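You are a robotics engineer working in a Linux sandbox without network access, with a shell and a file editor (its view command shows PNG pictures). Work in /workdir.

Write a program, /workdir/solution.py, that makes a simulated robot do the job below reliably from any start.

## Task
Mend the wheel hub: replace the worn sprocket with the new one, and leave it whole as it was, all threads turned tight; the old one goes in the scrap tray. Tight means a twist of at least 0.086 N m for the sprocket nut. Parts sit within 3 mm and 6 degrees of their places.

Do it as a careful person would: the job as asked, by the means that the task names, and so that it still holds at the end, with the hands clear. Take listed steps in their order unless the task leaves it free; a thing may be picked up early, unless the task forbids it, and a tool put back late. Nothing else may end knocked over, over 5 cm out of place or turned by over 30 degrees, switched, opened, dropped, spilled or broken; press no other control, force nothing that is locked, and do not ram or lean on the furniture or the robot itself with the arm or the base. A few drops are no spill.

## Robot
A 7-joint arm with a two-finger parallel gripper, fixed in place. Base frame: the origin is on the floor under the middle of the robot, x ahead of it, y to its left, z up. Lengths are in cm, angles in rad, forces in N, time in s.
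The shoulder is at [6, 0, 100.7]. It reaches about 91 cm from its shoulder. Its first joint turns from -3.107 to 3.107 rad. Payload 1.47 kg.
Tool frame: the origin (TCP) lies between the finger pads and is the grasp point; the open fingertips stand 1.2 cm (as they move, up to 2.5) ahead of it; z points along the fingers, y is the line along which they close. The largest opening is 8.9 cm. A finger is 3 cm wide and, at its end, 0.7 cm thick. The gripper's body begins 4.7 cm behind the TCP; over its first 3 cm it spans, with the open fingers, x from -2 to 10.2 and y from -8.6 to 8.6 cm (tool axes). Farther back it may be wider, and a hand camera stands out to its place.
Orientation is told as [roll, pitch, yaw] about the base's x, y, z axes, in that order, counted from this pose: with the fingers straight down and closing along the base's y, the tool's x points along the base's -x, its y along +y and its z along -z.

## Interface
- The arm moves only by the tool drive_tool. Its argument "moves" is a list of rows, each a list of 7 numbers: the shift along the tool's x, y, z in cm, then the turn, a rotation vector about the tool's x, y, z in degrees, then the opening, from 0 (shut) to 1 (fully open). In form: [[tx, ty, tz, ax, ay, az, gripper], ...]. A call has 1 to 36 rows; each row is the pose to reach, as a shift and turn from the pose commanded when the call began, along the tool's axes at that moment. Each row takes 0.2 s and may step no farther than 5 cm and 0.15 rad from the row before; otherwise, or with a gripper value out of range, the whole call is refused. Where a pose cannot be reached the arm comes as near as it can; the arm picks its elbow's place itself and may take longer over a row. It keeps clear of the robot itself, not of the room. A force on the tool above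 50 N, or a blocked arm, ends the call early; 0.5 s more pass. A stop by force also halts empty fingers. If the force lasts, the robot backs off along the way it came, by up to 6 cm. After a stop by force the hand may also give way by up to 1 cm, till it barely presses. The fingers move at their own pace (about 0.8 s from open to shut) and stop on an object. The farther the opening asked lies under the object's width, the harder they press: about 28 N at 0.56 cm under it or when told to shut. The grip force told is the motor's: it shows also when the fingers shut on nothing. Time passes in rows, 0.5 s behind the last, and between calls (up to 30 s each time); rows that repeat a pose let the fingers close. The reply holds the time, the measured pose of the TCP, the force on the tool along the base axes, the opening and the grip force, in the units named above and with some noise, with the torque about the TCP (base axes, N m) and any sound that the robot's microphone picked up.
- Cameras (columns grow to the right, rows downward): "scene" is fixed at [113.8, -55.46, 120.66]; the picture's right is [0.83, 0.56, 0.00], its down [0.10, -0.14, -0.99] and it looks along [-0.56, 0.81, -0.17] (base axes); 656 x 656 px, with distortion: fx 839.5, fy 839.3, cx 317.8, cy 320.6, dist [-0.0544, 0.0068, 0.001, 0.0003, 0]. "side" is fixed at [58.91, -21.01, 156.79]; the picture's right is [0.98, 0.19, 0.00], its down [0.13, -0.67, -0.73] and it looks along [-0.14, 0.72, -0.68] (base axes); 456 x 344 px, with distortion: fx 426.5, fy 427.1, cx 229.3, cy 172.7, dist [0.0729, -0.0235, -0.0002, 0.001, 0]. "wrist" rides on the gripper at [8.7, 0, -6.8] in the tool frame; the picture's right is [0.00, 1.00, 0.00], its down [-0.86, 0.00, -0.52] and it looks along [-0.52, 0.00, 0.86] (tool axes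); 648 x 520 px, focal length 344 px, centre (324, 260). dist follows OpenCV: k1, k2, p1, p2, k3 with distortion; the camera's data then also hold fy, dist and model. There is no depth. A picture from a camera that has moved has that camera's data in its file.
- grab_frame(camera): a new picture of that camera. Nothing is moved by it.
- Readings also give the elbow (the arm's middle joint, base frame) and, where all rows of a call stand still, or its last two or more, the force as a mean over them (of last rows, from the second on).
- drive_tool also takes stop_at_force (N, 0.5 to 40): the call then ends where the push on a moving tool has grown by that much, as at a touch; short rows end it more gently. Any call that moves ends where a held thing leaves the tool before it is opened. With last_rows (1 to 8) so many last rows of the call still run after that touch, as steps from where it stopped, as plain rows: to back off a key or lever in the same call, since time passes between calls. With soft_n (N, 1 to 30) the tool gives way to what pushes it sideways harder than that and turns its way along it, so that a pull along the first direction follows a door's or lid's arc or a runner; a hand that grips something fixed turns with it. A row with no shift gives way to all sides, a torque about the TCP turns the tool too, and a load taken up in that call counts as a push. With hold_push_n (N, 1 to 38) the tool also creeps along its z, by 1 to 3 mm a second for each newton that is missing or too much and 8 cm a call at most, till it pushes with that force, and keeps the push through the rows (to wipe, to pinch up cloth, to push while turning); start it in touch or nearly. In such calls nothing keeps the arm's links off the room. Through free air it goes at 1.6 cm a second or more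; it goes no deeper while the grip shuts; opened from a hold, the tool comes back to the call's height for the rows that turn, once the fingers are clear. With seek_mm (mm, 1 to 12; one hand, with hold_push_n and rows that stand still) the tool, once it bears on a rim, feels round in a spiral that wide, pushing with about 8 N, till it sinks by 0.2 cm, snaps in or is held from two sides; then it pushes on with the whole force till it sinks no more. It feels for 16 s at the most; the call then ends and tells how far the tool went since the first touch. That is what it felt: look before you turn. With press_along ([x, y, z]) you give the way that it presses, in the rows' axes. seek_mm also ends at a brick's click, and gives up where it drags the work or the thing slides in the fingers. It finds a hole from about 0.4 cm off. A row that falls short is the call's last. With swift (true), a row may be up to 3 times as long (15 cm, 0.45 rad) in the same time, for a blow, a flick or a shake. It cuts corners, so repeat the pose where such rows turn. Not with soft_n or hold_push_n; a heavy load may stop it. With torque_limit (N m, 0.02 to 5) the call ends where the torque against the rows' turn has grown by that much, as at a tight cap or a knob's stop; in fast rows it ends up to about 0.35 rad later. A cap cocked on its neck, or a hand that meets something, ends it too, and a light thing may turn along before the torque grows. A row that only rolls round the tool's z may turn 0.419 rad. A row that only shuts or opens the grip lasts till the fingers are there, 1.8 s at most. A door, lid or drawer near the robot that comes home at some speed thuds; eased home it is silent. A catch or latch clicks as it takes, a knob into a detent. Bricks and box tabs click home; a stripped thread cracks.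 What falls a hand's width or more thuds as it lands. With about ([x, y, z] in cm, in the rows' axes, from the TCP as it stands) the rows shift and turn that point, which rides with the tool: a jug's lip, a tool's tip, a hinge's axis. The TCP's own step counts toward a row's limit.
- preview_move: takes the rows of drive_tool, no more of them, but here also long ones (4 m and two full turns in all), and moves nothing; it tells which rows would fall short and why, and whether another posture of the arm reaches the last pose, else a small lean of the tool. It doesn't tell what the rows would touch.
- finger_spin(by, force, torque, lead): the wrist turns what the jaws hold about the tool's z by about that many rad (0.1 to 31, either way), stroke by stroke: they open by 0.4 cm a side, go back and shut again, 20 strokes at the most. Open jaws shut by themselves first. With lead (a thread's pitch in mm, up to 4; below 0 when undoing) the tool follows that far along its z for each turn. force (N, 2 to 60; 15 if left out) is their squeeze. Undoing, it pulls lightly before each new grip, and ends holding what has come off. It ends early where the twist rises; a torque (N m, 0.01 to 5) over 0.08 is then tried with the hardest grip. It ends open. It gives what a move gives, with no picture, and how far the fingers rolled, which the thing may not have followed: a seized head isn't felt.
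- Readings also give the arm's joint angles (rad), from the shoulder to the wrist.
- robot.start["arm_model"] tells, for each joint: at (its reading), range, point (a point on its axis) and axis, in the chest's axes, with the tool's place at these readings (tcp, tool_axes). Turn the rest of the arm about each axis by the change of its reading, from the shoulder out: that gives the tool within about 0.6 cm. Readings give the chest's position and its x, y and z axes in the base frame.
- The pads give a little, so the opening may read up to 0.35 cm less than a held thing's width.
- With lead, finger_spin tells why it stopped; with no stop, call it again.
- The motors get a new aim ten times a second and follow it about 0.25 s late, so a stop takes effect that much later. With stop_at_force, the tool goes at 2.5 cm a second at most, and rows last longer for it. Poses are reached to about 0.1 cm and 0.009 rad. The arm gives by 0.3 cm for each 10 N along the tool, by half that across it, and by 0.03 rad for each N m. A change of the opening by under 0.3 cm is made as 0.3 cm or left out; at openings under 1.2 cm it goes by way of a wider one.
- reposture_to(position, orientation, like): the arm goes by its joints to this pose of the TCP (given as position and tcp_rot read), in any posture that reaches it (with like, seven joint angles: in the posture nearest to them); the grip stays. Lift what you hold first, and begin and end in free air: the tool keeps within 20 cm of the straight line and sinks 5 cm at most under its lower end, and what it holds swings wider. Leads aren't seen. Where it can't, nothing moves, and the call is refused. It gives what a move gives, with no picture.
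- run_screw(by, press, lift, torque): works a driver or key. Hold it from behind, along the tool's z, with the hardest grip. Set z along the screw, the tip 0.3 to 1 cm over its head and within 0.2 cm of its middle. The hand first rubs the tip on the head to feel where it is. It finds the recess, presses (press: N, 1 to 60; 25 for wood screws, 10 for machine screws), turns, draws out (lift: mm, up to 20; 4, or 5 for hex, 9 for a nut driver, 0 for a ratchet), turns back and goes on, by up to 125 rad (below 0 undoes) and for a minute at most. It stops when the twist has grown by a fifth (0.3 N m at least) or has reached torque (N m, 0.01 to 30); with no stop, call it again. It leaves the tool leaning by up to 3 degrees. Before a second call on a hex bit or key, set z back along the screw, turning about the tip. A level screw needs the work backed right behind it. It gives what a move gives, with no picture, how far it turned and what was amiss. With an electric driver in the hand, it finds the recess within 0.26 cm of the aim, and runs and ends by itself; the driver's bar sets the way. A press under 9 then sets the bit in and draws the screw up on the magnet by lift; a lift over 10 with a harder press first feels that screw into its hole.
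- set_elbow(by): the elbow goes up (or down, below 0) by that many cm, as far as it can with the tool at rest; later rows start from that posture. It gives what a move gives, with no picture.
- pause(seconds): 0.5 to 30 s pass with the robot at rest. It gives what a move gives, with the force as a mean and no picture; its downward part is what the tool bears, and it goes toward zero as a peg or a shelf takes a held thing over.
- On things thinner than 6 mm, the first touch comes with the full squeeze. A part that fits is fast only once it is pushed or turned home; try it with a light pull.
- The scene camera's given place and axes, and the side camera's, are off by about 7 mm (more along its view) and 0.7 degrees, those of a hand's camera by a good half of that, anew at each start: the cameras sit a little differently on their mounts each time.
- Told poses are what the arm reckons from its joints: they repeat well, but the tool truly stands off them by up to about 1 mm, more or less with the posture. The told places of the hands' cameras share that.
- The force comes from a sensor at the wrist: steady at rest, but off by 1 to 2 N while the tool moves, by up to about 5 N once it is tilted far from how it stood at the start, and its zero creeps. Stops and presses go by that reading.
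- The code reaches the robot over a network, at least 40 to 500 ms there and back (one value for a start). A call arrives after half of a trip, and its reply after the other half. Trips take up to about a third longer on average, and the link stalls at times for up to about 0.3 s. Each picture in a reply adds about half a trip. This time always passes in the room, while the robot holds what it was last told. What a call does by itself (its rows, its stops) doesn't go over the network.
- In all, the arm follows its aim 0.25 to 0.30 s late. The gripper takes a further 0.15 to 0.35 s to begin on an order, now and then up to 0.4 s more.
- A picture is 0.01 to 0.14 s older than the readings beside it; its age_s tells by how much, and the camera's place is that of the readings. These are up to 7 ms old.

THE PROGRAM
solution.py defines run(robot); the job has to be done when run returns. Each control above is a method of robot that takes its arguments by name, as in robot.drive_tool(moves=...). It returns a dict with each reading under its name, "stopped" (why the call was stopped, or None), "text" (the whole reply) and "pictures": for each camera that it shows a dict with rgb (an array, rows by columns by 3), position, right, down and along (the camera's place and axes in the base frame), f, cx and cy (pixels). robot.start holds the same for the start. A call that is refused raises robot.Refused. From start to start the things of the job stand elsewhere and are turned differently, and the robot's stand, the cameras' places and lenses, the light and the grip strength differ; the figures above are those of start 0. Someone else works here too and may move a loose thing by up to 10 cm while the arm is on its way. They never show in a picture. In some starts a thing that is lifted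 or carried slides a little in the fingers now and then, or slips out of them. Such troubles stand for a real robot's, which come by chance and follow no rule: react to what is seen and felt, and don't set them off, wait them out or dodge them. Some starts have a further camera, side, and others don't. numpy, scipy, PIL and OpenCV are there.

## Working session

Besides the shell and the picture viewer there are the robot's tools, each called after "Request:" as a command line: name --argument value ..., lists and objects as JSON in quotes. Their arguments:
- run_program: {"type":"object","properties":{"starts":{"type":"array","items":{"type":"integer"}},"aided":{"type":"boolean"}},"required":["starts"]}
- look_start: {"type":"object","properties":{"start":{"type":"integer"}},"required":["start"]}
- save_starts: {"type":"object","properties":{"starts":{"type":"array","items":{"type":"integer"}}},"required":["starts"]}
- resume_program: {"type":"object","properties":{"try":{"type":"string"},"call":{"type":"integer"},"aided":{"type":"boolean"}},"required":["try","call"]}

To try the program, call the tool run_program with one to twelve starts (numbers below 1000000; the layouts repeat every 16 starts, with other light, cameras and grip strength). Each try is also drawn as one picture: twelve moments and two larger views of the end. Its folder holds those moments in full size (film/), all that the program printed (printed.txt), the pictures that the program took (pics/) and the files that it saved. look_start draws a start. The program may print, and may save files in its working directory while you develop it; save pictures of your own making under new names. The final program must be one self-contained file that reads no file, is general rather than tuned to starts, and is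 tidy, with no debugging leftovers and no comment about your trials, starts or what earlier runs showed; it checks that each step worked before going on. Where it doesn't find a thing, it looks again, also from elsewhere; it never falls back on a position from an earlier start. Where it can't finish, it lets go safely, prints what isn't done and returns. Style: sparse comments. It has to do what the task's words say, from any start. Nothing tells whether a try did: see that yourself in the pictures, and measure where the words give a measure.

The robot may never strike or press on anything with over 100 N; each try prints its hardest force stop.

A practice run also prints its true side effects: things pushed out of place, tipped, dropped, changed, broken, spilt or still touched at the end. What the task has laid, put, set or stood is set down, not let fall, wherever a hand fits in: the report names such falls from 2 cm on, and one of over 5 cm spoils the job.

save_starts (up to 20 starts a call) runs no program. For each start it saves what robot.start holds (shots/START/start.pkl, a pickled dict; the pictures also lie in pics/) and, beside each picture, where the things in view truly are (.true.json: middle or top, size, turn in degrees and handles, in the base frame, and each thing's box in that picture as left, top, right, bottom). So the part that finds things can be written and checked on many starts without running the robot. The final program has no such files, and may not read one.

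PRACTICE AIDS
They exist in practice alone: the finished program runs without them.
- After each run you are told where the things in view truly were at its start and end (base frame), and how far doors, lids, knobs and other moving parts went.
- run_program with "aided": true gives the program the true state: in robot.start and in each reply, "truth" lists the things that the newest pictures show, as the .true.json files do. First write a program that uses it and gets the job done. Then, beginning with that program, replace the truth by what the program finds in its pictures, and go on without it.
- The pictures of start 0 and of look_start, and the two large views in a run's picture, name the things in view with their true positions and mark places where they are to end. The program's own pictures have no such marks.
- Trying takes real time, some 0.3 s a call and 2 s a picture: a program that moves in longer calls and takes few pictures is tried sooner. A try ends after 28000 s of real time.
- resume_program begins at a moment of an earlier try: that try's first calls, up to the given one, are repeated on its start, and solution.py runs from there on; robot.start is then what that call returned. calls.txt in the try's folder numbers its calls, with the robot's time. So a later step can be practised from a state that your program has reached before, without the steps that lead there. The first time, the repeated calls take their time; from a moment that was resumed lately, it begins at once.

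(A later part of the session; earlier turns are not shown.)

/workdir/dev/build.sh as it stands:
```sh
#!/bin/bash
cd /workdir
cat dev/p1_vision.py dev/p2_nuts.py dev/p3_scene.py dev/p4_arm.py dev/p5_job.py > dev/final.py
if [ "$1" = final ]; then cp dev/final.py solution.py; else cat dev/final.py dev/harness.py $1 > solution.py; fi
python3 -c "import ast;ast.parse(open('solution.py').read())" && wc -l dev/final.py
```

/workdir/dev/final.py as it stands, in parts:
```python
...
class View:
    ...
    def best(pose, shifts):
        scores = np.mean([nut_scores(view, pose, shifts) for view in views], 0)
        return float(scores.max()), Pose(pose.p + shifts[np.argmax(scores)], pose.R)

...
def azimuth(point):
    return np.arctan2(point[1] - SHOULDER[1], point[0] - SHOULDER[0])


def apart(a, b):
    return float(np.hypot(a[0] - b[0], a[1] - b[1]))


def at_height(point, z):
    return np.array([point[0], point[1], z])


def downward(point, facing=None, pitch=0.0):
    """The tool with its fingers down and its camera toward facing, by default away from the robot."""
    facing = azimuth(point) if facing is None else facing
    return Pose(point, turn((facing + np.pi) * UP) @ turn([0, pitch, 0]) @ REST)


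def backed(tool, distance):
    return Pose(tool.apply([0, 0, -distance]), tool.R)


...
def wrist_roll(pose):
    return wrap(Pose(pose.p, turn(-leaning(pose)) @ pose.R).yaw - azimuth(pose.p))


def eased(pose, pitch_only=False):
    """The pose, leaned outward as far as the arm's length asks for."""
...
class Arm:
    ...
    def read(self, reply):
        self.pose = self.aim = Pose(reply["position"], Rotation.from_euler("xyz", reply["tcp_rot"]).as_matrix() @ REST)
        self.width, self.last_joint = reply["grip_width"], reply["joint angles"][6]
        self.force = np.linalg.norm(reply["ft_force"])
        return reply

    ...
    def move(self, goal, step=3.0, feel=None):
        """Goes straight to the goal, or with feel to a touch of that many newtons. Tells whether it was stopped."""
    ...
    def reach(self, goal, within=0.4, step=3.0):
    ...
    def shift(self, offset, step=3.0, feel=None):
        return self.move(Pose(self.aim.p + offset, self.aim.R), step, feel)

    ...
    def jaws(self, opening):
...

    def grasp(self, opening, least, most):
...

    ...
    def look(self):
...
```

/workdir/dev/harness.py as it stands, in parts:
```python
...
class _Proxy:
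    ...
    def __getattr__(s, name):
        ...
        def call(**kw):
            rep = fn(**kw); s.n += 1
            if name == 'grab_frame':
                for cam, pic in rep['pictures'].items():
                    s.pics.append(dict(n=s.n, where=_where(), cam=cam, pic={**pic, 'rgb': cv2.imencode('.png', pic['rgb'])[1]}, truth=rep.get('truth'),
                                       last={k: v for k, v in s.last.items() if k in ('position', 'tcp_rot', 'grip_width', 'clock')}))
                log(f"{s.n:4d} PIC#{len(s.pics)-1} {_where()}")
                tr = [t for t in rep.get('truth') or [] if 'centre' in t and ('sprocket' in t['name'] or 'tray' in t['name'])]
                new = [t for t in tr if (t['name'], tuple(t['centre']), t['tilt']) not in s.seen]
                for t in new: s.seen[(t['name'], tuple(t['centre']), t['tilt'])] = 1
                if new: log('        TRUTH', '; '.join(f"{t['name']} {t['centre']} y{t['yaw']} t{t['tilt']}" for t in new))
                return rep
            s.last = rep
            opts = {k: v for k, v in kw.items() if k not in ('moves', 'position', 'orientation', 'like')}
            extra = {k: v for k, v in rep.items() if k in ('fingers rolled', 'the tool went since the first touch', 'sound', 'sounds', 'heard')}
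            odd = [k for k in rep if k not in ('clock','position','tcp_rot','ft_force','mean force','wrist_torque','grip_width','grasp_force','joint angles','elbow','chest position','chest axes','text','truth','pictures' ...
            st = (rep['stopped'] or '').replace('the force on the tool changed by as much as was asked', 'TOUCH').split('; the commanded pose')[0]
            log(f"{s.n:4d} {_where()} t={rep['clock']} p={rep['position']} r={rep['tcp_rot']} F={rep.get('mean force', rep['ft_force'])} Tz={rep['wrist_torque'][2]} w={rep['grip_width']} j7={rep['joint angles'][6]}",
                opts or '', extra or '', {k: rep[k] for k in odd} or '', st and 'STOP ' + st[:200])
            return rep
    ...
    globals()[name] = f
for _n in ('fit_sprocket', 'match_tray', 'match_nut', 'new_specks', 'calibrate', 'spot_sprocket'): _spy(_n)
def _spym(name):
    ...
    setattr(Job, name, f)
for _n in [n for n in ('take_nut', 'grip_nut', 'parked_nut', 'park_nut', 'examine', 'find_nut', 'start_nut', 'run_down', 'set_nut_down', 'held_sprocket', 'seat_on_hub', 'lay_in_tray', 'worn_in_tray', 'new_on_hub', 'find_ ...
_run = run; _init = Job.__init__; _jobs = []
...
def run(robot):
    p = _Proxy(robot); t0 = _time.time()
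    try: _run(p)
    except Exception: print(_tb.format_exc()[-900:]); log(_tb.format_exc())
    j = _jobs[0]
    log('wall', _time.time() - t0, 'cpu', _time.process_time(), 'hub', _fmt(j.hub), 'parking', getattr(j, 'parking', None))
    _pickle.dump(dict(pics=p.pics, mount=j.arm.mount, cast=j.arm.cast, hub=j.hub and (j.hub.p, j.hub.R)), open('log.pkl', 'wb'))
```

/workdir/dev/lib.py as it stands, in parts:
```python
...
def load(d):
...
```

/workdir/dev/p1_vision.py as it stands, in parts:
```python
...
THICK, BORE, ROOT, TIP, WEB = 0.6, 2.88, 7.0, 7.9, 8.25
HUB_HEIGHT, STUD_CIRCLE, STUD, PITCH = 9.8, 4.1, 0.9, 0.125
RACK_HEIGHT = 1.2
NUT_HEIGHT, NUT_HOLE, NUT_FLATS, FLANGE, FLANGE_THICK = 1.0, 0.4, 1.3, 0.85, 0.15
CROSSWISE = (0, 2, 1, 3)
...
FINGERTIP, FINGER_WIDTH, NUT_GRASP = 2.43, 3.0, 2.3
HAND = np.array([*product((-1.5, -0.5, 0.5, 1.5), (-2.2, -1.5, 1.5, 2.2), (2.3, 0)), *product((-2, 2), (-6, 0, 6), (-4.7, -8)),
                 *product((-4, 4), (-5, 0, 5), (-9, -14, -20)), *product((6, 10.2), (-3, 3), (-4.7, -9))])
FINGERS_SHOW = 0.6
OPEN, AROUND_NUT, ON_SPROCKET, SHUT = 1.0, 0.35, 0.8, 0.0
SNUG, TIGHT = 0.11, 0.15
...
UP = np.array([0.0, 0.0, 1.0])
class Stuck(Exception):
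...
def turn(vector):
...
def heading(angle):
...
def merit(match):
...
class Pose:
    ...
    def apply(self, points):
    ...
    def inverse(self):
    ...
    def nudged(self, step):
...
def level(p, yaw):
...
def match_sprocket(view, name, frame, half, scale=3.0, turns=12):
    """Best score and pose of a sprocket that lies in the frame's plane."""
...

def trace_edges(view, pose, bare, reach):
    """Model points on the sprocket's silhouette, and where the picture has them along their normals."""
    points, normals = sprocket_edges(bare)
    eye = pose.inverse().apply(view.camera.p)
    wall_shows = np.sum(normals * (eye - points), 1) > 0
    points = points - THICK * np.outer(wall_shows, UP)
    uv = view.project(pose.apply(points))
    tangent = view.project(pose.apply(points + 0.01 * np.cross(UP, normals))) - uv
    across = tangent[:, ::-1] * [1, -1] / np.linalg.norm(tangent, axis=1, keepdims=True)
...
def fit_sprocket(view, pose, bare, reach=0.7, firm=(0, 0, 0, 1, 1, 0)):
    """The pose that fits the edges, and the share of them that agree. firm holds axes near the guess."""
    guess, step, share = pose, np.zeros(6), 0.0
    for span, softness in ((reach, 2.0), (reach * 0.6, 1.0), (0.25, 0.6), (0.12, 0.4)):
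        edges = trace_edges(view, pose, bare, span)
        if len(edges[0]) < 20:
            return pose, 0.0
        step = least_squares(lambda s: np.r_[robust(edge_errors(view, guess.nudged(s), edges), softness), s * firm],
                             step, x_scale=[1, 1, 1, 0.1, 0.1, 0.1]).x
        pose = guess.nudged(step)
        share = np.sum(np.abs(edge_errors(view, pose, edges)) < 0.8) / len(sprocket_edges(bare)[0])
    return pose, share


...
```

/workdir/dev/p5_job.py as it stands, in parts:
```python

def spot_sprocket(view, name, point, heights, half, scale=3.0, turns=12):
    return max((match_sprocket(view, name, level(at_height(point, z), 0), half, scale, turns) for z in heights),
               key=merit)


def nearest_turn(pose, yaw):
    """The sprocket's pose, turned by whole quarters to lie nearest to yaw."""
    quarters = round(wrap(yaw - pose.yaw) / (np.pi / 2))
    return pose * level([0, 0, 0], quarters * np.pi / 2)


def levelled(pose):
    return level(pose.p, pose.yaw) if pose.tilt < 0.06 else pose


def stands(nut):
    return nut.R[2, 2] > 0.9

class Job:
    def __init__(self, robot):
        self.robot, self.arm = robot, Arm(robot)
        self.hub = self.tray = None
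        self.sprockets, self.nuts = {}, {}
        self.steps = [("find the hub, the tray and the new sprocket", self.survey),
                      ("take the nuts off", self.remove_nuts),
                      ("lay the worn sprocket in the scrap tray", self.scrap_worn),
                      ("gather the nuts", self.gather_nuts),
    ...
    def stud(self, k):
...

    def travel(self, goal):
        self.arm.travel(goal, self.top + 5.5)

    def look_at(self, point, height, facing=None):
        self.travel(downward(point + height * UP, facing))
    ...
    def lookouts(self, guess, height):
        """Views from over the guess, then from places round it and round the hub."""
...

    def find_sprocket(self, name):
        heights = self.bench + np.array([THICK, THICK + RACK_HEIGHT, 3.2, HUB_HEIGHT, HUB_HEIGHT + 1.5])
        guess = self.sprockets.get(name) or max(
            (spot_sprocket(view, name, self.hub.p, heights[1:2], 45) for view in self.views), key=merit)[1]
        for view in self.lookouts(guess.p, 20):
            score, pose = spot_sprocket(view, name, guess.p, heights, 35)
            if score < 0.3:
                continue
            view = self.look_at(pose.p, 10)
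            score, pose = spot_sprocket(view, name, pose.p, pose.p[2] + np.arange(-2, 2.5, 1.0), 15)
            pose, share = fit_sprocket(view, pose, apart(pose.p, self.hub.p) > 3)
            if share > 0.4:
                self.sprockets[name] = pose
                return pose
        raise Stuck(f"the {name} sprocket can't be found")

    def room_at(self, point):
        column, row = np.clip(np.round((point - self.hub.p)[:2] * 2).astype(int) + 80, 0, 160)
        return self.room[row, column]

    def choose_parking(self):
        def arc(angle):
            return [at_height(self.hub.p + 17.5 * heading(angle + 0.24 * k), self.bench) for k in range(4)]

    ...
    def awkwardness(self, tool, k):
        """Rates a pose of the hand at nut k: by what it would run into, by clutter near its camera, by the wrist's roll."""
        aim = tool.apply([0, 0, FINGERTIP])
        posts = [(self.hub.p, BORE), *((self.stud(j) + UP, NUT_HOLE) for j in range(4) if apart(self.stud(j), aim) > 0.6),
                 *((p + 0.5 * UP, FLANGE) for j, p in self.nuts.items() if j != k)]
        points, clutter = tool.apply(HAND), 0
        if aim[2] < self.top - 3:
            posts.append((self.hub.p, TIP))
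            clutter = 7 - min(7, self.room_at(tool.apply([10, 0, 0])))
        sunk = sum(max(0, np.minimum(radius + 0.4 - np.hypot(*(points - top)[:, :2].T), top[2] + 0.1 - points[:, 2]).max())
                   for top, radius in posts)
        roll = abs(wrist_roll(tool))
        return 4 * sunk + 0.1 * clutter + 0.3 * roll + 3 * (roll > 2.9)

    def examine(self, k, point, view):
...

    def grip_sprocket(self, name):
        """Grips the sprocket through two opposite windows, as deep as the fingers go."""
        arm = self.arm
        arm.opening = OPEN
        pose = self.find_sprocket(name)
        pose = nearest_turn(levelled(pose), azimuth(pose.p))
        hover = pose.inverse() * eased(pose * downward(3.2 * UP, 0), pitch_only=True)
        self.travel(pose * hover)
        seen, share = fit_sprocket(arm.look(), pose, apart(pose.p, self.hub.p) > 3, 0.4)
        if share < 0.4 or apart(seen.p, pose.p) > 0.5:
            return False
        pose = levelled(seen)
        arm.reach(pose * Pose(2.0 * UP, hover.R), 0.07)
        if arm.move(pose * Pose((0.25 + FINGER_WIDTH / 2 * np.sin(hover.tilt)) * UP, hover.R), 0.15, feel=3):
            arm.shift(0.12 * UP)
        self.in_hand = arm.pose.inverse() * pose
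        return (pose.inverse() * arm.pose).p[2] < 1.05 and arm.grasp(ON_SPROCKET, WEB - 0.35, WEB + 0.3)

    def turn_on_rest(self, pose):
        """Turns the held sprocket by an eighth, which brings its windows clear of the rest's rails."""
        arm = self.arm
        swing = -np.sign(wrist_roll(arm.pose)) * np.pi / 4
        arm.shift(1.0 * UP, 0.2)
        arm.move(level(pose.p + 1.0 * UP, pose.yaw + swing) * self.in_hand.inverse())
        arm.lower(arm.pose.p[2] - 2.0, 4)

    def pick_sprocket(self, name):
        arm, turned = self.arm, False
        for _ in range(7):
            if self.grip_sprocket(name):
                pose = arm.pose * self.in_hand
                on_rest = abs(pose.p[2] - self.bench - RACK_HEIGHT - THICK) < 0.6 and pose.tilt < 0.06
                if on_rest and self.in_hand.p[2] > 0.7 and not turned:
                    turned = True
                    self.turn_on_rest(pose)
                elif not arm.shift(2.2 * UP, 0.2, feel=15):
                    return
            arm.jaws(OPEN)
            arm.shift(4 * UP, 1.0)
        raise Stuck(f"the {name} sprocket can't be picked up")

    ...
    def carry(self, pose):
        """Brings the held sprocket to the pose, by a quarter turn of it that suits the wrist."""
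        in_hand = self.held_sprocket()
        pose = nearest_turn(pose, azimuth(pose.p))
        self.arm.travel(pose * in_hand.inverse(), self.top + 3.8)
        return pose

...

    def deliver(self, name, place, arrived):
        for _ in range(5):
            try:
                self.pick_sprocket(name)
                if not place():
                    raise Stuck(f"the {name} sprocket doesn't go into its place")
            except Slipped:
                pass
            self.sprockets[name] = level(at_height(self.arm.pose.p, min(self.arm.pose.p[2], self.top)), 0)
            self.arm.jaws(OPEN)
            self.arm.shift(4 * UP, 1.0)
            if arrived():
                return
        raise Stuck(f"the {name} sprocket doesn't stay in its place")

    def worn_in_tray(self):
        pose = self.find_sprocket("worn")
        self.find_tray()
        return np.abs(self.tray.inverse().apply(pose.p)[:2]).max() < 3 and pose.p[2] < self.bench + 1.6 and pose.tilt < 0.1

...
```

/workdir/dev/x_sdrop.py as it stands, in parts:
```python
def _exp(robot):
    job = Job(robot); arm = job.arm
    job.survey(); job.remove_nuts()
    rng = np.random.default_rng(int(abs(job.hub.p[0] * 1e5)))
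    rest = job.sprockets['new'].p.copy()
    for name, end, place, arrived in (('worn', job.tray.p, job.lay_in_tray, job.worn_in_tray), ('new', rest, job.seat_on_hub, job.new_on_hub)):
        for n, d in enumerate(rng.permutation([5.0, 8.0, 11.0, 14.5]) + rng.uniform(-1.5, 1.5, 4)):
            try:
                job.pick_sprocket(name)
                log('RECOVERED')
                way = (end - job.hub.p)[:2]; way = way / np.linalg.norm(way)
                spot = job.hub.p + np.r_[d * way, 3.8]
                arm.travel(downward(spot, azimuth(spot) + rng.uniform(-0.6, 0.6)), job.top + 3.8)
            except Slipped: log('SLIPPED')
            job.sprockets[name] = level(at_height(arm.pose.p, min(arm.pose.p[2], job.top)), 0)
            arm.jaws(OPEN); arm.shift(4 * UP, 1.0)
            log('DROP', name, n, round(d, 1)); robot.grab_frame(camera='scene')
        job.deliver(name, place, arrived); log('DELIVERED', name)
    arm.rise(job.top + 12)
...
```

View /tmp/m.png

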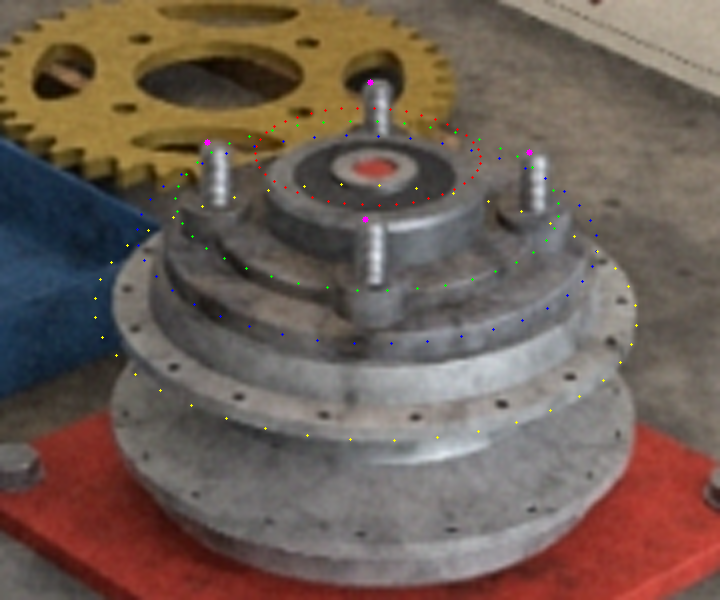

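```bash
cd /workdir; python3 - <<'EOF'
p='dev/p1_vision.py'; s=open(p).read()
s=s.replace('''RACK_HEIGHT = 1.2
''','''HUB_STEPS, STUD_STEPS = ((BORE, 0.3), (4.0, -THICK), (5.6, -1.5), (6.8, -3.4)), ((0.4, STUD), (0.9, -THICK))
RACK_HEIGHT = 1.2
''')
s=s.replace('''FINGERS_SHOW = 0.6
''','''FINGERS_IN_WINDOWS = np.array([*product((-1.5, -0.5, 0.5, 1.5), (-5.1, -4.3, 4.3, 5.1), (0, -1.0))])
FINGERS_SHOW = 0.6
''')
s=s.replace('''        pose = guess.nudged(step)
        share''','''        if np.linalg.norm(step[:3]) > 8:
            return guess, 0.0
        pose = guess.nudged(step)
        share''')
s=s.replace('''def trace_edges(view''','''def spot_sprocket(view, name, point, heights, half, scale=3.0, turns=12):
    return max((match_sprocket(view, name, level([*point[:2], z], 0), half, scale, turns) for z in heights), key=merit)


def locate_sprocket(view, name, point, heights, half):
    """Best score and pose of a sprocket that lies level at one of the heights, or leans on something."""
    matches = [spot_sprocket(view, name, point, heights, half)]
    if 0.2 < merit(matches[0]) < 0.7:
        eye, ray = view.camera.p, matches[0][1].p - view.camera.p
        for z, (tilt, count) in product(np.arange(min(heights) + 1.4, max(heights), 2), ((0.35, 6), (0.7, 12), (1.0, 12))):
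            frames = [Pose(eye + ray * (z - eye[2]) / ray[2], turn(tilt * axis)) for axis in heading(np.arange(count) * 2 * np.pi / count)]
            matches += [match_sprocket(view, name, frame, 16) for frame in frames]
    return max(matches, key=merit)


def trace_edges(view''')
open(p,'w').write(s)

p='dev/p5_job.py'; s=open(p).read()
old=s[s.index('def spot_sprocket('):s.index('def nearest_turn')]
s=s.replace(old,'')
s=s.replace('''class Job:''','''def intrusion(points, posts):
    """How deep the points sink into upright cylinders, each given by its top and its radius."""
    return sum(max(0, np.minimum(radius + 0.4 - np.hypot(*(points - top)[:, :2].T), top[2] + 0.1 - points[:, 2]).max())
               for top, radius in posts)


class Job:''')
s=s.replace('''        points, clutter = tool.apply(HAND), 0
''','''        clutter = 0
''')
s=s.replace('''        sunk = sum(max(0, np.minimum(radius + 0.4 - np.hypot(*(points - top)[:, :2].T), top[2] + 0.1 - points[:, 2]).max())
                   for top, radius in posts)
        roll = abs(wrist_roll(tool))
        return 4 * sunk + 0.1 * clutter + 0.3 * roll + 3 * (roll > 2.9)
''','''        return 4 * intrusion(tool.apply(HAND), posts) + 0.1 * clutter + strain(tool)
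''')
s=s.replace('''def intrusion(points''','''def strain(tool):
    roll = abs(wrist_roll(tool))
    return 0.3 * roll + 3 * (roll > 2.9)


def intrusion(points''')
s=s.replace('''    def travel(self, goal):
        self.arm.travel(goal, self.top + 5.5)
''','''    def travel(self, goal):
        highest = max(pose.p[2] + TIP * np.sin(pose.tilt) for pose in self.sprockets.values())
        self.arm.travel(goal, max(self.top + 5.5, highest + 5))
''')
old=s[s.index('    def find_sprocket(self, name):'):s.index('    def room_at(self')]
new='''    def find_sprocket(self, name):
        heights = self.bench + np.array([THICK, THICK + RACK_HEIGHT, 3.2, HUB_HEIGHT, HUB_HEIGHT + 1.5])
        guess = self.sprockets.get(name) or max(
            (spot_sprocket(view, name, self.hub.p, heights[1:2], 45) for view in self.views), key=merit)[1]
        for view in self.lookouts(guess.p, 20):
            score, pose = locate_sprocket(view, name, guess.p, heights, 35)
            if score > 0.3 and apart(pose.p, self.arm.pose.p) > 6:
                view = self.look_at(pose.p, 20)
                score, pose = locate_sprocket(view, name, pose.p, heights, 15)
            pose, share = self.refine(view, pose)
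            if score > 0.4 and share > 0.3:
                self.sprockets[name] = pose
                self.travel(levelled(pose) * downward(10 * UP, azimuth(pose.p) - pose.yaw))
                pose, share = self.refine(self.arm.look(), pose)
                if share > 0.4:
                    self.sprockets[name] = pose
                    return pose
        raise Stuck(f"the {name} sprocket can't be found")

    def refine(self, view, pose, reach=0.7):
        return fit_sprocket(view, pose, apart(pose.p, self.hub.p) > 1.5, reach)

'''
s=s.replace(old,new)
old=s[s.index('    def grip_sprocket(self, name):'):s.index('    def turn_on_rest(')]
new='''    def best_hold(self, pose, misses):
        """The quarter turn of the sprocket's pose whose windows suit the fingers best."""
        posts = [(self.hub.p + z * UP, radius) for radius, z in HUB_STEPS]
        posts += [(self.stud(k) + z * UP, radius) for k in range(4) for radius, z in STUD_STEPS]

        def cost(turned):
            tool = turned * downward(3.2 * UP, 0)
            lean = (tool.inverse() * eased(tool, pitch_only=True)).tilt
            missed = sum(apart(miss.p, turned.p) < 1 and abs(miss.R[:, 1] @ turned.R[:, 1]) > 0.9 for miss in misses)
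            return 2 * intrusion(turned.apply(FINGERS_IN_WINDOWS), posts) + strain(tool) + 4 * lean + 1.5 * missed

        return min((pose * level([0, 0, 0], k * np.pi / 2) for k in range(4)), key=cost)

    def grip_sprocket(self, name, misses):
        """Grips the sprocket through two opposite windows, as deep as the fingers go."""
        arm = self.arm
        arm.opening = OPEN
        pose = self.best_hold(levelled(self.find_sprocket(name)), misses)
        hover = pose.inverse() * eased(pose * downward(3.2 * UP, 0), pitch_only=True)
        self.travel(pose * hover)
        seen, share = self.refine(arm.look(), pose, 0.4)
        if share < 0.4 or apart(seen.p, pose.p) > 0.5:
            return False
        pose = levelled(seen)
        arm.reach(pose * Pose(2.0 * UP, hover.R), 0.07)
        if arm.move(pose * Pose((0.25 + FINGER_WIDTH / 2 * np.sin(hover.tilt)) * UP, hover.R), 0.15, feel=3):
            arm.move(backed(arm.aim, 0.12))
        self.in_hand = arm.pose.inverse() * pose
        if (pose.inverse() * arm.pose).p[2] < 1.05 and arm.grasp(ON_SPROCKET, WEB - 0.35, WEB + 0.3):
            return True
        misses.append(pose)
        return False

'''
s=s.replace(old,new)
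s=s.replace('''        arm, turned = self.arm, False
        for _ in range(7):
            if self.grip_sprocket(name):''','''        arm, turned, misses = self.arm, False, []
        for _ in range(8):
            if self.grip_sprocket(name, misses):''')
s=s.replace('''            arm.jaws(OPEN)
            arm.shift(4 * UP, 1.0)
        raise Stuck(f"the {name} sprocket can't be picked up")''','''            arm.jaws(OPEN)
            arm.move(backed(arm.aim, 4), 1.0)
        raise Stuck(f"the {name} sprocket can't be picked up")''')
s=s.replace('''        self.arm.travel(pose * in_hand.inverse(), self.top + 3.8)
''','''        self.arm.travel(pose * in_hand.inverse(), self.top + 3.8 + TIP * np.sin((self.arm.pose * in_hand).tilt))
''')
old=s[s.index('    def deliver(self'):s.index('    def worn_in_tray(self')]
new='''    def deliver(self, name, place, arrived):
        """Takes the sprocket to its place. One that has slipped is taken up and set down anew, wherever it lies."""
        for _ in range(6):
            try:
                self.pick_sprocket(name)
                if not place():
                    raise Stuck(f"the {name} sprocket doesn't go into its place")
                placed = True
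            except Slipped:
                placed = False
            self.sprockets[name] = level(at_height(self.arm.pose.p, min(self.arm.pose.p[2], self.top)), 0)
            self.arm.jaws(OPEN)
            self.arm.move(backed(self.arm.aim, 4), 1.0)
            if placed and arrived():
                return
        raise Stuck(f"the {name} sprocket doesn't stay in its place")

'''
s=s.replace(old,new)
open(p,'w').write(s)
EOF
sed -i "s/'calibrate', 'spot_sprocket'/'calibrate', 'locate_sprocket'/; s/'straddle', 'unscrew')/'straddle', 'unscrew', 'best_hold', 'grip_sprocket')/" dev/harness.py
python3 - <<'EOF'
p='/workdir/dev/x_sdrop.py'; s=open(p).read()
s=s.replace("rng.permutation([5.0, 8.0, 11.0, 14.5]) + rng.uniform(-1.5, 1.5, 4)","rng.permutation([3.0, 5.0, 6.5] if name == 'worn' else [4.0, 6.0, 9.0, 14.0])")
s=s.replace("spot = job.hub.p + np.r_[d * way, 3.8]","spot = job.hub.p + np.r_[d * way + rng.uniform(-0.8, 0.8, 2), 3.8]")
s=s.replace("job.top + 3.8)","job.top + 3.8 + TIP * np.sin((arm.pose * job.in_hand).tilt))")
open(p,'w').write(s)
EOF
dev/build.sh dev/x_sdrop.py; sed -i 's/print(_tb.format_exc()\[-900:\])/print(_tb.format_exc()[-200:])/' dev/harness.py; dev/build.sh dev/x_sdrop.py
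```

```text
1202 dev/final.py
1202 dev/final.py
```

Request:
run_program --starts '[228,229,230,231]' --aided true

```text
start 228: the program ran to its end; ended at 1310 s after 362 calls; force stops 0; side effects: none; picture: runs/018_start228/film.png
truly, at the start (base frame, cm): new sprocket middle [49.1, 57.6, 81.5], turned 0.0 degrees; sprocket nut middle [58.9, 32.9, 90.3], turned -45.0 degrees; sprocket nut middle [54.8, 37.0, 90.3], turned -45.0 degrees; sprocket nut middle [50.7, 32.9, 90.3], turned -45.0 degrees; sprocket nut middle [54.8, 28.8, 90.3], turned -45.0 degrees; worn sprocket middle [54.8, 32.9, 89.5], turned -45.0 degrees; scrap tray top [35.0, 43.5, 80.4], turned -45.0 degrees
truly, at the end (base frame, cm): new sprocket middle [54.7, 41.1, 86.0], turned -75.0 degrees; sprocket nut middle [67.6, 21.1, 80.5], turned -163.0 degrees; sprocket nut middle [56.5, 15.6, 80.5], turned 167.0 degrees; sprocket nut middle [60.7, 16.6, 80.5], turned 166.0 degrees; sprocket nut middle [64.4, 18.4, 80.5], turned 167.0 degrees; worn sprocket middle [35.0, 43.8, 80.7], turned -45.0 degrees; scrap tray top [34.5, 43.9, 80.4], turned -43.0 degrees; sprocket rest middle [49.3, 58.0, 80.6], turned -45.0 degrees; scrap tray middle [34.5, 43.9, 81.5], turned -43.0 degrees; wheel hub leaflet middle [73.5, 68.6, 93.3], turned -47.0 degrees
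 **k)
             ~~^^^^^^^^^^^^^^^
  File "solution.py", line 1093, in pick_sprocket
    raise Stuck(f"the {name} sprocket can't be picked up")
<run_path>.Stuck: the new sprocket can't be picked up

start 229: the program ran to its end; ended at 1188 s after 308 calls; force stops 0; side effects: none; picture: runs/018_start229/film.png
truly, at the start (base frame, cm): new sprocket middle [42.1, 50.6, 81.5], turned 0.0 degrees; sprocket nut middle [51.8, 25.8, 90.3], turned -45.0 degrees; sprocket nut middle [47.7, 29.9, 90.3], turned -45.0 degrees; sprocket nut middle [43.6, 25.8, 90.3], turned -45.0 degrees; sprocket nut middle [47.7, 21.7, 90.3], turned -45.0 degrees; worn sprocket middle [47.7, 25.8, 89.5], turned -45.0 degrees; scrap tray top [27.9, 36.4, 80.4], turned -45.0 degrees; scrap tray middle [27.9, 36.4, 81.5], turned -45.0 degrees; sprocket rest middle [42.1, 50.6, 80.6], turned -45.0 degrees
truly, at the end (base frame, cm): new sprocket middle [47.7, 25.9, 89.5], turned -45.0 degrees; sprocket nut middle [59.7, 13.1, 80.5], turned 164.0 degrees; sprocket nut middle [48.4, 8.4, 80.5], turned 161.0 degrees; sprocket nut middle [52.4, 9.0, 80.5], turned 161.0 degrees; sprocket nut middle [56.4, 10.6, 80.5], turned 162.0 degrees; worn sprocket middle [28.0, 36.3, 80.7], turned 135.0 degrees; scrap tray top [27.9, 36.4, 80.4], turned -45.0 degrees; scrap tray middle [27.9, 36.4, 81.5], turned -45.0 degrees; sprocket rest middle [41.6, 51.4, 80.6], turned -46.0 degrees; wheel hub leaflet middle [69.0, 57.9, 93.3], turned -54.0 degrees

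start 230: the program ran to its end; ended at 1182 s after 302 calls; force stops 0; side effects: none; picture: runs/018_start230/film.png
truly, at the start (base frame, cm): new sprocket middle [49.1, 50.6, 81.5], turned 0.0 degrees; sprocket nut middle [58.9, 25.8, 90.3], turned -45.0 degrees; sprocket nut middle [54.8, 29.9, 90.3], turned -45.0 degrees; sprocket nut middle [50.7, 25.8, 90.3], turned -45.0 degrees; sprocket nut middle [54.8, 21.7, 90.3], turned -45.0 degrees; worn sprocket middle [54.8, 25.8, 89.5], turned -45.0 degrees; scrap tray top [35.0, 36.4, 80.4], turned -45.0 degrees
truly, at the end (base frame, cm): new sprocket middle [54.8, 25.9, 89.5], turned -45.0 degrees; sprocket nut middle [66.7, 13.1, 80.5], turned 148.0 degrees; sprocket nut middle [55.4, 8.4, 80.5], turned 160.0 degrees; sprocket nut middle [59.6, 9.0, 80.5], turned 159.0 degrees; sprocket nut middle [63.4, 10.6, 80.5], turned 160.0 degrees; worn sprocket middle [35.0, 36.5, 80.7], turned 135.0 degrees; scrap tray top [34.3, 36.9, 80.4], turned -43.0 degrees; scrap tray middle [34.3, 36.9, 81.5], turned -43.0 degrees; sprocket rest middle [48.4, 55.1, 80.6], turned -25.0 degrees; wheel hub leaflet middle [75.5, 57.2, 93.3], turned -39.0 degrees

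start 231: the program ran to its end; ended at 1287 s after 344 calls; force stops 0; side effects: none; picture: runs/018_start231/film.png
truly, at the start (base frame, cm): new sprocket middle [49.1, 50.6, 81.5], turned 0.0 degrees; sprocket nut middle [58.9, 25.8, 90.3], turned -45.0 degrees; sprocket nut middle [54.8, 29.9, 90.3], turned -45.0 degrees; sprocket nut middle [50.7, 25.8, 90.3], turned -45.0 degrees; sprocket nut middle [54.8, 21.7, 90.3], turned -45.0 degrees; worn sprocket middle [54.8, 25.8, 89.5], turned -45.0 degrees; scrap tray top [35.0, 36.4, 80.4], turned -45.0 degrees; scrap tray middle [35.0, 36.4, 81.5], turned -45.0 degrees
truly, at the end (base frame, cm): new sprocket middle [54.8, 25.9, 89.5], turned -45.0 degrees; sprocket nut middle [65.8, 12.3, 80.5], turned 161.0 degrees; sprocket nut middle [54.2, 8.3, 80.5], turned 160.0 degrees; sprocket nut middle [58.4, 8.7, 80.5], turned 159.0 degrees; sprocket nut middle [62.4, 10.0, 80.5], turned -140.0 degrees; worn sprocket middle [34.8, 36.4, 80.7], turned -136.0 degrees; scrap tray top [34.6, 36.2, 80.4], turned -46.0 degrees; scrap tray middle [34.6, 36.2, 81.5], turned -46.0 degrees; sprocket rest middle [51.2, 54.5, 80.6], turned -32.0 degrees; wheel hub leaflet middle [77.6, 56.9, 93.3], turned -52.0 degrees
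```

```bash
cd /workdir; for s in 228 229 230 231; do echo "== $s"; awk '/DROP/{printf "\n%s ", $0; want=1} want&&/TRUTH/{match($0,/(worn|new) sprocket \[[^;]*/); printf "%s | ", substr($0,RSTART,RLENGTH); want=0} /== grip_sprocket/{printf "%s ", ($NF=="True"?"T":"F")} /RECOVERED|DELIVERED|SLIPPED/{printf "%s ", $1}' runs/018_start$s/log.txt; echo; done; awk '/DROP new/{n++} {a[NR]=$0; if (/DROP new/) last=NR} END{for(i=last;i<=NR;i++) print a[i]}' runs/018_start228/log.txt | grep -v "PIC\|locate_spr\|travel/\|fit_spr\|reach/move\|find_spr" | sed -e "s/{'stop_at_force': \([0-9.]*\)}/feel\1/; s/stopped in //; s/  */ /g; s/Pose//g" | cut -c1-165 | head -44
```

```text
== 228
T RECOVERED 
DROP worn 0 3.0 worn sprocket [49.4, 33.5, 87.9] y-39.0 t46 | T RECOVERED 
DROP worn 1 6.5 worn sprocket [49.0, 37.1, 86.4] y-67.0 t52 | T RECOVERED 
DROP worn 2 5.0 worn sprocket [49.2, 33.6, 87.8] y-120.0 t40 | T DELIVERED T T RECOVERED 
DROP new 0 14.0 new sprocket [51.9, 47.6, 82.2] y-41.0 t13 | T RECOVERED 
DROP new 1 9.0 new sprocket [54.7, 41.1, 86.0] y-75.0 t47 | F F F F F F F F 
== 229
T RECOVERED 
DROP worn 0 3.0 worn sprocket [42.2, 26.0, 87.8] y-28.0 t45 | T RECOVERED 
DROP worn 1 6.5 worn sprocket [40.3, 29.3, 86.8] y54.0 t34 | T RECOVERED 
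DROP worn 2 5.0 worn sprocket [42.5, 27.3, 88.0] y154.0 t41 | T DELIVERED T T RECOVERED 
DROP new 0 14.0 new sprocket [45.2, 40.3, 82.1] y-38.0 t13 | T RECOVERED 
DROP new 1 9.0 new sprocket [47.3, 35.3, 85.8] y-46.0 t46 | T RECOVERED 
DROP new 2 6.0 new sprocket [46.8, 31.3, 87.9] y-22.0 t41 | T RECOVERED 
DROP new 3 4.0 new sprocket [46.3, 31.0, 88.0] y-41.0 t42 | T DELIVERED 
== 230
T RECOVERED 
DROP worn 0 6.5 worn sprocket [49.8, 30.8, 87.3] y-94.0 t35 | T RECOVERED 
DROP worn 1 3.0 worn sprocket [49.2, 30.6, 86.3] y-57.0 t51 | T RECOVERED 
DROP worn 2 5.0 worn sprocket [49.0, 26.1, 87.7] y84.0 t40 | T DELIVERED T RECOVERED 
DROP new 0 6.0 new sprocket [54.7, 31.6, 87.7] y-45.0 t41 | T RECOVERED 
DROP new 1 14.0 new sprocket [54.5, 41.0, 81.9] y-35.0 t12 | T RECOVERED 
DROP new 2 4.0 new sprocket [54.8, 31.6, 87.7] y-50.0 t41 | T RECOVERED 
DROP new 3 9.0 new sprocket [53.9, 40.9, 81.9] y-36.0 t12 | T DELIVERED 
== 231
T RECOVERED 
DROP worn 0 5.0 worn sprocket [49.1, 25.3, 87.7] y-23.0 t42 | T RECOVERED 
DROP worn 1 3.0 worn sprocket [49.1, 26.3, 87.7] y81.0 t42 | T RECOVERED 
DROP worn 2 6.5 worn sprocket [49.0, 25.6, 87.7] y150.0 t41 | T DELIVERED T RECOVERED 
DROP new 0 4.0 new sprocket [54.8, 31.4, 87.7] y-54.0 t46 | T RECOVERED 
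DROP new 1 14.0 new sprocket [53.3, 47.8, 81.3] y-62.0 t8 | T RECOVERED 
DROP new 2 6.0 new sprocket [54.8, 31.5, 87.8] y-38.0 t42 | T RECOVERED 
DROP new 3 9.0 new sprocket [54.2, 34.0, 86.1] y-65.0 t48 | F F F T DELIVERED 
DROP new 1 9.0
 TRUTH new sprocket [54.7, 41.1, 86.0] y-75.0 t47; worn sprocket [35.0, 43.8, 80.7] y-45.0 t0
 == best_hold (([54.84 41.553 86.389], yaw 2.4, tilt 47.7), ()) -> ([54.84 41.553 86.389], yaw 105.5, tilt 47.7)
 257 pick_sprocket/f/grip_sprocket/move t=1138.8 p=[54.97, 42.4, 87.15] r=[-0.244, -0.01, -1.548] F=[-0.4, 0.7, -1.0] Tz=0.01 w=8.89 j7=-0.81 feel3 
 == grip_sprocket (new, (([54.821 41.423 86.259], yaw 105.0, tilt 47.4))) -> False
 258 f/pick_sprocket/jaws t=1141.0 p=[54.98, 42.39, 87.16] r=[-0.244, -0.01, -1.548] F=[-0.34, 0.71, -1.03] Tz=0.01 w=8.89 j7=-0.81 
 259 f/pick_sprocket/move t=1142.7 p=[55.96, 42.43, 91.05] r=[-0.211, 0.01, -1.548] F=[-0.2, 0.7, -1.0] Tz=0.01 w=8.89 j7=-0.824 
 == best_hold (([54.834 41.549 86.379], yaw 2.4, tilt 47.8), (([54.821 41.423 86.259], yaw 105.0, tilt 47.4))) -> ([54.834 41.549 86.379], yaw 2.4, tilt 47.8)
 271 pick_sprocket/f/grip_sprocket/move t=1161.8 p=[54.94, 42.32, 87.24] r=[0.777, 0.157, -2.728] F=[-0.4, 0.1, -0.1] Tz=-0.09 w=8.89 j7=0.747 feel3 STOP row 8: TOUC
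 272 pick_sprocket/f/grip_sprocket/move t=1162.9 p=[54.93, 42.45, 87.33] r=[0.777, 0.159, -2.726] F=[0.1, 0.8, -0.8] Tz=-0.08 w=8.89 j7=0.745 
 == grip_sprocket (new, (([54.821 41.423 86.259], yaw 105.0, tilt 47.4), ([54.793 41.417 86.297], yaw 1.7, tilt 46.9))) -> False
 273 f/pick_sprocket/jaws t=1165.1 p=[54.94, 42.44, 87.34] r=[0.777, 0.159, -2.726] F=[0.04, 0.72, -0.84] Tz=-0.07 w=8.89 j7=0.745 
 274 f/pick_sprocket/move t=1166.8 p=[53.36, 44.8, 90.17] r=[0.777, 0.167, -2.726] F=[0.3, 0.8, -1.0] Tz=-0.1 w=8.89 j7=0.709 
 == best_hold (([54.844 41.548 86.368], yaw 2.2, tilt 47.7), (([54.821 41.423 86.259], yaw 105.0, tilt 47.4), ([54.793 41.417 86.297], yaw 1.7, tilt 46.9))) -> ([54.
 287 pick_sprocket/f/grip_sprocket/move t=1187.8 p=[55.03, 42.35, 87.14] r=[-0.239, -0.014, -1.546] F=[-0.3, 0.6, -1.2] Tz=0.02 w=8.89 j7=-0.815 feel3 
 == grip_sprocket (new, (([54.821 41.423 86.259], yaw 105.0, tilt 47.4), ([54.793 41.417 86.297], yaw 1.7, tilt 46.9), ([54.803 41.425 86.264], yaw 105.0, tilt 47.3)
 288 f/pick_sprocket/jaws t=1190.0 p=[55.04, 42.35, 87.16] r=[-0.239, -0.014, -1.546] F=[-0.26, 0.75, -1.05] Tz=0.02 w=8.89 j7=-0.815 
 289 f/pick_sprocket/move t=1191.7 p=[55.91, 42.37, 91.08] r=[-0.209, 0.01, -1.546] F=[-0.1, 0.9, -1.2] Tz=0.02 w=8.89 j7=-0.831 
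 == best_hold (([54.84 41.5 86.37], yaw 2.2, tilt 47.5), (([54.821 41.423 86.259], yaw 105.0, tilt 47.4), ([54.793 41.417 86.297], yaw 1.7, tilt 46.9), ([54.803 41.4
 301 pick_sprocket/f/grip_sprocket/move t=1210.2 p=[54.93, 42.46, 87.2] r=[0.778, 0.155, -2.724] F=[0.4, 0.8, -0.5] Tz=-0.09 w=8.89 j7=0.74 feel3 STOP row 6: TOUCH
 302 pick_sprocket/f/grip_sprocket/move t=1211.3 p=[54.91, 42.57, 87.31] r=[0.778, 0.155, -2.724] F=[0.3, 0.8, -0.8] Tz=-0.09 w=8.89 j7=0.738 
 == grip_sprocket (new, (([54.821 41.423 86.259], yaw 105.0, tilt 47.4), ([54.793 41.417 86.297], yaw 1.7, tilt 46.9), ([54.803 41.425 86.264], yaw 105.0, tilt 47.3)
 303 f/pick_sprocket/jaws t=1213.4 p=[54.91, 42.56, 87.31] r=[0.778, 0.157, -2.724] F=[0.25, 0.73, -0.73] Tz=-0.06 w=8.89 j7=0.738 
 304 f/pick_sprocket/move t=1215.4 p=[53.37, 44.95, 90.07] r=[0.779, 0.166, -2.723] F=[0.3, 0.8, -0.6] Tz=-0.1 w=8.89 j7=0.7 
 == best_hold (([54.83 41.54 86.344], yaw 2.3, tilt 47.8), (([54.821 41.423 86.259], yaw 105.0, tilt 47.4), ([54.793 41.417 86.297], yaw 1.7, tilt 46.9), ([54.803 41
 316 pick_sprocket/f/grip_sprocket/move t=1235.0 p=[54.97, 42.31, 87.17] r=[-0.239, -0.009, -1.543] F=[-0.2, 0.7, -0.9] Tz=0.01 w=8.89 j7=-0.82 feel3 
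 == grip_sprocket (new, (([54.821 41.423 86.259], yaw 105.0, tilt 47.4), ([54.793 41.417 86.297], yaw 1.7, tilt 46.9), ([54.803 41.425 86.264], yaw 105.0, tilt 47.3)
 317 f/pick_sprocket/jaws t=1237.1 p=[54.98, 42.31, 87.16] r=[-0.239, -0.009, -1.545] F=[-0.18, 0.74, -0.89] Tz=0.01 w=8.89 j7=-0.82 
 318 f/pick_sprocket/move t=1238.9 p=[55.94, 42.4, 91.09] r=[-0.211, 0.017, -1.545] F=[0.0, 0.5, -1.1] Tz=0.0 w=8.89 j7=-0.834 
 == best_hold (([54.826 41.549 86.37 ], yaw 2.4, tilt 47.8), (([54.821 41.423 86.259], yaw 105.0, tilt 47.4), ([54.793 41.417 86.297], yaw 1.7, tilt 46.9), ([54.803 
 330 pick_sprocket/f/grip_sprocket/move t=1257.6 p=[54.94, 42.33, 87.21] r=[0.782, 0.157, -2.723] F=[-0.1, 0.7, 0.2] Tz=-0.1 w=8.89 j7=0.744 feel3 STOP row 8: TOUCH
 331 pick_sprocket/f/grip_sprocket/move t=1258.7 p=[54.93, 42.46, 87.33] r=[0.78, 0.157, -2.723] F=[0.1, 0.6, -0.6] Tz=-0.07 w=8.89 j7=0.742 
 == grip_sprocket (new, (([54.821 41.423 86.259], yaw 105.0, tilt 47.4), ([54.793 41.417 86.297], yaw 1.7, tilt 46.9), ([54.803 41.425 86.264], yaw 105.0, tilt 47.3)
 332 f/pick_sprocket/jaws t=1260.8 p=[54.93, 42.45, 87.33] r=[0.78, 0.157, -2.723] F=[0.2, 0.61, -0.5] Tz=-0.08 w=8.89 j7=0.742 
 333 f/pick_sprocket/move t=1262.8 p=[53.4, 44.82, 90.08] r=[0.782, 0.166, -2.721] F=[0.2, 0.8, -0.7] Tz=-0.09 w=8.89 j7=0.702 
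 == best_hold (([54.821 41.563 86.377], yaw 2.4, tilt 48.2), (([54.821 41.423 86.259], yaw 105.0, tilt 47.4), ([54.793 41.417 86.297], yaw 1.7, tilt 46.9), ([54.803 
 345 pick_sprocket/f/grip_sprocket/move t=1282.2 p=[54.95, 42.39, 87.17] r=[-0.238, -0.007, -1.543] F=[-0.1, 0.6, -0.8] Tz=0.01 w=8.89 j7=-0.82 feel3 
 == grip_sprocket (new, (([54.821 41.423 86.259], yaw 105.0, tilt 47.4), ([54.793 41.417 86.297], yaw 1.7, tilt 46.9), ([54.803 41.425 86.264], yaw 105.0, tilt 47.3)
 346 f/pick_sprocket/jaws t=1284.4 p=[54.95, 42.4, 87.17] r=[-0.238, -0.007, -1.543] F=[-0.22, 0.55, -0.81] Tz=0.01 w=8.89 j7=-0.82 
 347 f/pick_sprocket/move t=1286.3 p=[55.95, 42.41, 90.98] r=[-0.208, 0.018, -1.543] F=[-0.2, 0.6, -1.0] Tz=0.01 w=8.89 j7=-0.834 
 == best_hold (([54.852 41.511 86.361], yaw 2.2, tilt 47.0), (([54.821 41.423 86.259], yaw 105.0, tilt 47.4), ([54.793 41.417 86.297], yaw 1.7, tilt 46.9), ([54.803 
 359 pick_sprocket/f/grip_sprocket/move t=1305.1 p=[55.03, 42.39, 87.22] r=[0.78, 0.152, -2.733] F=[0.3, 0.6, -0.2] Tz=-0.08 w=8.89 j7=0.737 feel3 STOP row 7: TOUCH
 360 pick_sprocket/f/grip_sprocket/move t=1306.3 p=[55.02, 42.51, 87.31] r=[0.78, 0.152, -2.732] F=[0.1, 0.8, -0.2] Tz=-0.08 w=8.89 j7=0.733 
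 == grip_sprocket (new, (([54.821 41.423 86.259], yaw 105.0, tilt 47.4), ([54.793 41.417 86.297], yaw 1.7, tilt 46.9), ([54.803 41.425 86.264], yaw 105.0, tilt 47.3)
```

```bash
cd /workdir; python3 - <<'EOF'
p='dev/p5_job.py'; s=open(p).read()
s=s.replace('''        if arm.move(pose * Pose((0.25 + FINGER_WIDTH / 2 * np.sin(hover.tilt)) * UP, hover.R), 0.15, feel=3):
''','''        height = 0.25 + FINGER_WIDTH / 2 * np.sin(hover.tilt)
        if arm.move(pose * Pose(height * UP, hover.R), 0.15, feel=3):
''')
s=s.replace("(pose.inverse() * arm.pose).p[2] < 1.05 and","(pose.inverse() * arm.pose).p[2] < height + 0.8 and")
open(p,'w').write(s)
EOF
grep "tighten_nuts.*spin\|run_down/spin" runs/016_start218/log.txt | sed 's/  */ /g' | cut -c1-260 | head -12
python3 - <<'EOF'
import json,glob,cv2,numpy as np
best=[]
for f in glob.glob('/workdir/shots/*/pics/*.true.json'):
    d=json.load(open(f)); 
    for t in (d if isinstance(d,list) else d.get('things',[])):
        if 'leaflet' in t.get('name',''):
            b=t.get('box'); 
            if b: best.append(((b[2]-b[0])*(b[3]-b[1]),f,b))
best.sort(reverse=True); print(best[:3])
a,f,b=best[0]; im=cv2.imread(f.replace('.true.json','.png')); b=[int(x) for x in b]
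cv2.imwrite('/tmp/m.png',cv2.resize(im[max(0,b[1]):b[3],max(0,b[0]):b[2]],None,fx=3,fy=3,interpolation=cv2.INTER_CUBIC))
EOF
```

```text
 204 fit_nut/f/run_down/spin t=1084.9 p=[51.26, 33.44, 92.96] r=[-0.005, 0.01, 0.95] F=[-0.66, 0.08, 0.54] Tz=-0.01 w=2.16 j7=2.81 {'by': 31, 'torque': 0.11, 'lead': 1.25} {'fingers rolled': 19.722} 
 205 fit_nut/f/run_down/spin t=1144.8 p=[51.24, 33.44, 92.66] r=[0.007, 0.014, 0.942] F=[-0.45, -0.63, 0.68] Tz=0.0 w=2.16 j7=2.808 {'by': 31, 'torque': 0.11, 'lead': 1.25} {'fingers rolled': 15.708} 
 206 fit_nut/f/run_down/spin t=1168.5 p=[51.35, 33.41, 92.64] r=[0.011, -0.005, 2.683] F=[-0.74, 0.0, 0.84] Tz=-0.01 w=2.16 j7=1.127 {'by': 31, 'torque': 0.11, 'lead': 1.25} {'fingers rolled': 2.321} STOP the twist at the wrist rose to the torque asked for
 226 fit_nut/f/run_down/spin t=1263.9 p=[51.24, 25.22, 93.16] r=[-0.014, -0.002, 1.003] F=[-0.56, -0.04, 0.62] Tz=-0.01 w=2.12 j7=2.662 {'by': 31, 'torque': 0.11, 'lead': 1.25} {'fingers rolled': 19.548} 
 227 fit_nut/f/run_down/spin t=1323.8 p=[51.24, 25.26, 92.88] r=[-0.021, 0.002, 0.997] F=[-0.48, -0.14, 0.8] Tz=-0.01 w=2.16 j7=2.679 {'by': 31, 'torque': 0.11, 'lead': 1.25} {'fingers rolled': 15.708} 
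 228 fit_nut/f/run_down/spin t=1347.3 p=[51.2, 25.25, 92.8] r=[-0.002, 0.017, 2.569] F=[-0.5, -0.09, 0.67] Tz=-0.01 w=2.12 j7=1.122 {'by': 31, 'torque': 0.11, 'lead': 1.25} {'fingers rolled': 2.321} STOP the twist at the wrist rose to the torque asked for
 248 fit_nut/f/run_down/spin t=1442.2 p=[47.16, 29.25, 92.89] r=[0.007, 0.007, 1.114] F=[-0.34, -0.36, 1.09] Tz=-0.01 w=2.16 j7=2.658 {'by': 31, 'torque': 0.11, 'lead': 1.25} {'fingers rolled': 19.548} 
 249 fit_nut/f/run_down/spin t=1519.4 p=[47.3, 29.27, 92.65] r=[0.007, -0.007, 2.608] F=[0.04, -0.51, 1.02] Tz=0.0 w=2.16 j7=1.176 {'by': 31, 'torque': 0.11, 'lead': 1.25} {'fingers rolled': 17.959} STOP the twist at the wrist rose to the torque asked for
 272 fit_nut/f/run_down/spin t=1617.6 p=[55.38, 29.33, 93.0] r=[0.0, -0.012, 0.866] F=[-0.09, -0.39, 0.84] Tz=0.0 w=2.16 j7=2.768 {'by': 31, 'torque': 0.11, 'lead': 1.25} {'fingers rolled': 19.722} 
 273 fit_nut/f/run_down/spin t=1678.4 p=[55.35, 29.3, 92.76] r=[-0.004, -0.014, 0.859] F=[-0.02, 0.02, 1.12] Tz=-0.01 w=2.16 j7=2.777 {'by': 31, 'torque': 0.11, 'lead': 1.25} {'fingers rolled': 15.708} 
 274 fit_nut/f/run_down/spin t=1702.1 p=[55.34, 29.31, 92.74] r=[-0.01, 0.009, 2.583] F=[0.03, 0.02, 1.12] Tz=0.0 w=2.12 j7=1.119 {'by': 31, 'torque': 0.11, 'lead': 1.25} {'fingers rolled': 2.321} STOP the twist at the wrist rose to the torque asked for
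 281 tighten_nuts/spin t=1726.9 p=[51.28, 33.5, 92.67] r=[0.0, 0.0, -1.609] F=[-0.14, -0.05, 0.96] Tz=0.0 w=2.16 j7=-0.796 {'by': 4, 'torque': 0.15, 'lead': 1.25} {'fingers rolled': 0.017} STOP the twist at the wrist rose to the torque asked for
[]Traceback (most recent call last):
  File "<stdin>", line 10, in <module>
IndexError: list index out of range
```

View /tmp/m.png

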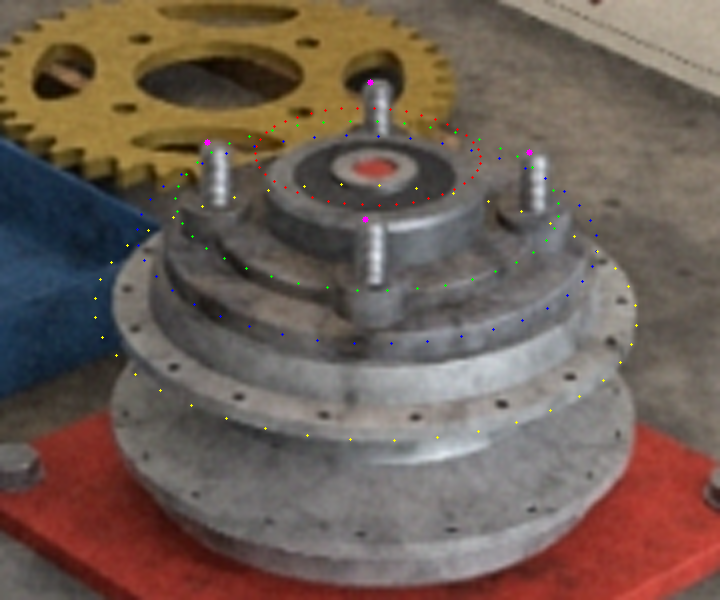

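```bash
cd /workdir; ls runs/016_start218 runs/016_start218/film | head -30; python3 -c "
from PIL import Image; print(Image.open('runs/016_start218/film.png').size)"
```

```text
runs/016_start218:
calls.txt
film
film.png
log.pkl
log.txt
pics
printed.txt
solution.py

runs/016_start218/film:
00_0s.png
01_24s.png
02_52s.png
03_130s.png
04_247s.png
05_439s.png
06_611s.png
07_861s.png
08_1008s.png
09_1264s.png
10_1618s.png
11_1812s.png
(1280, 1000)
```

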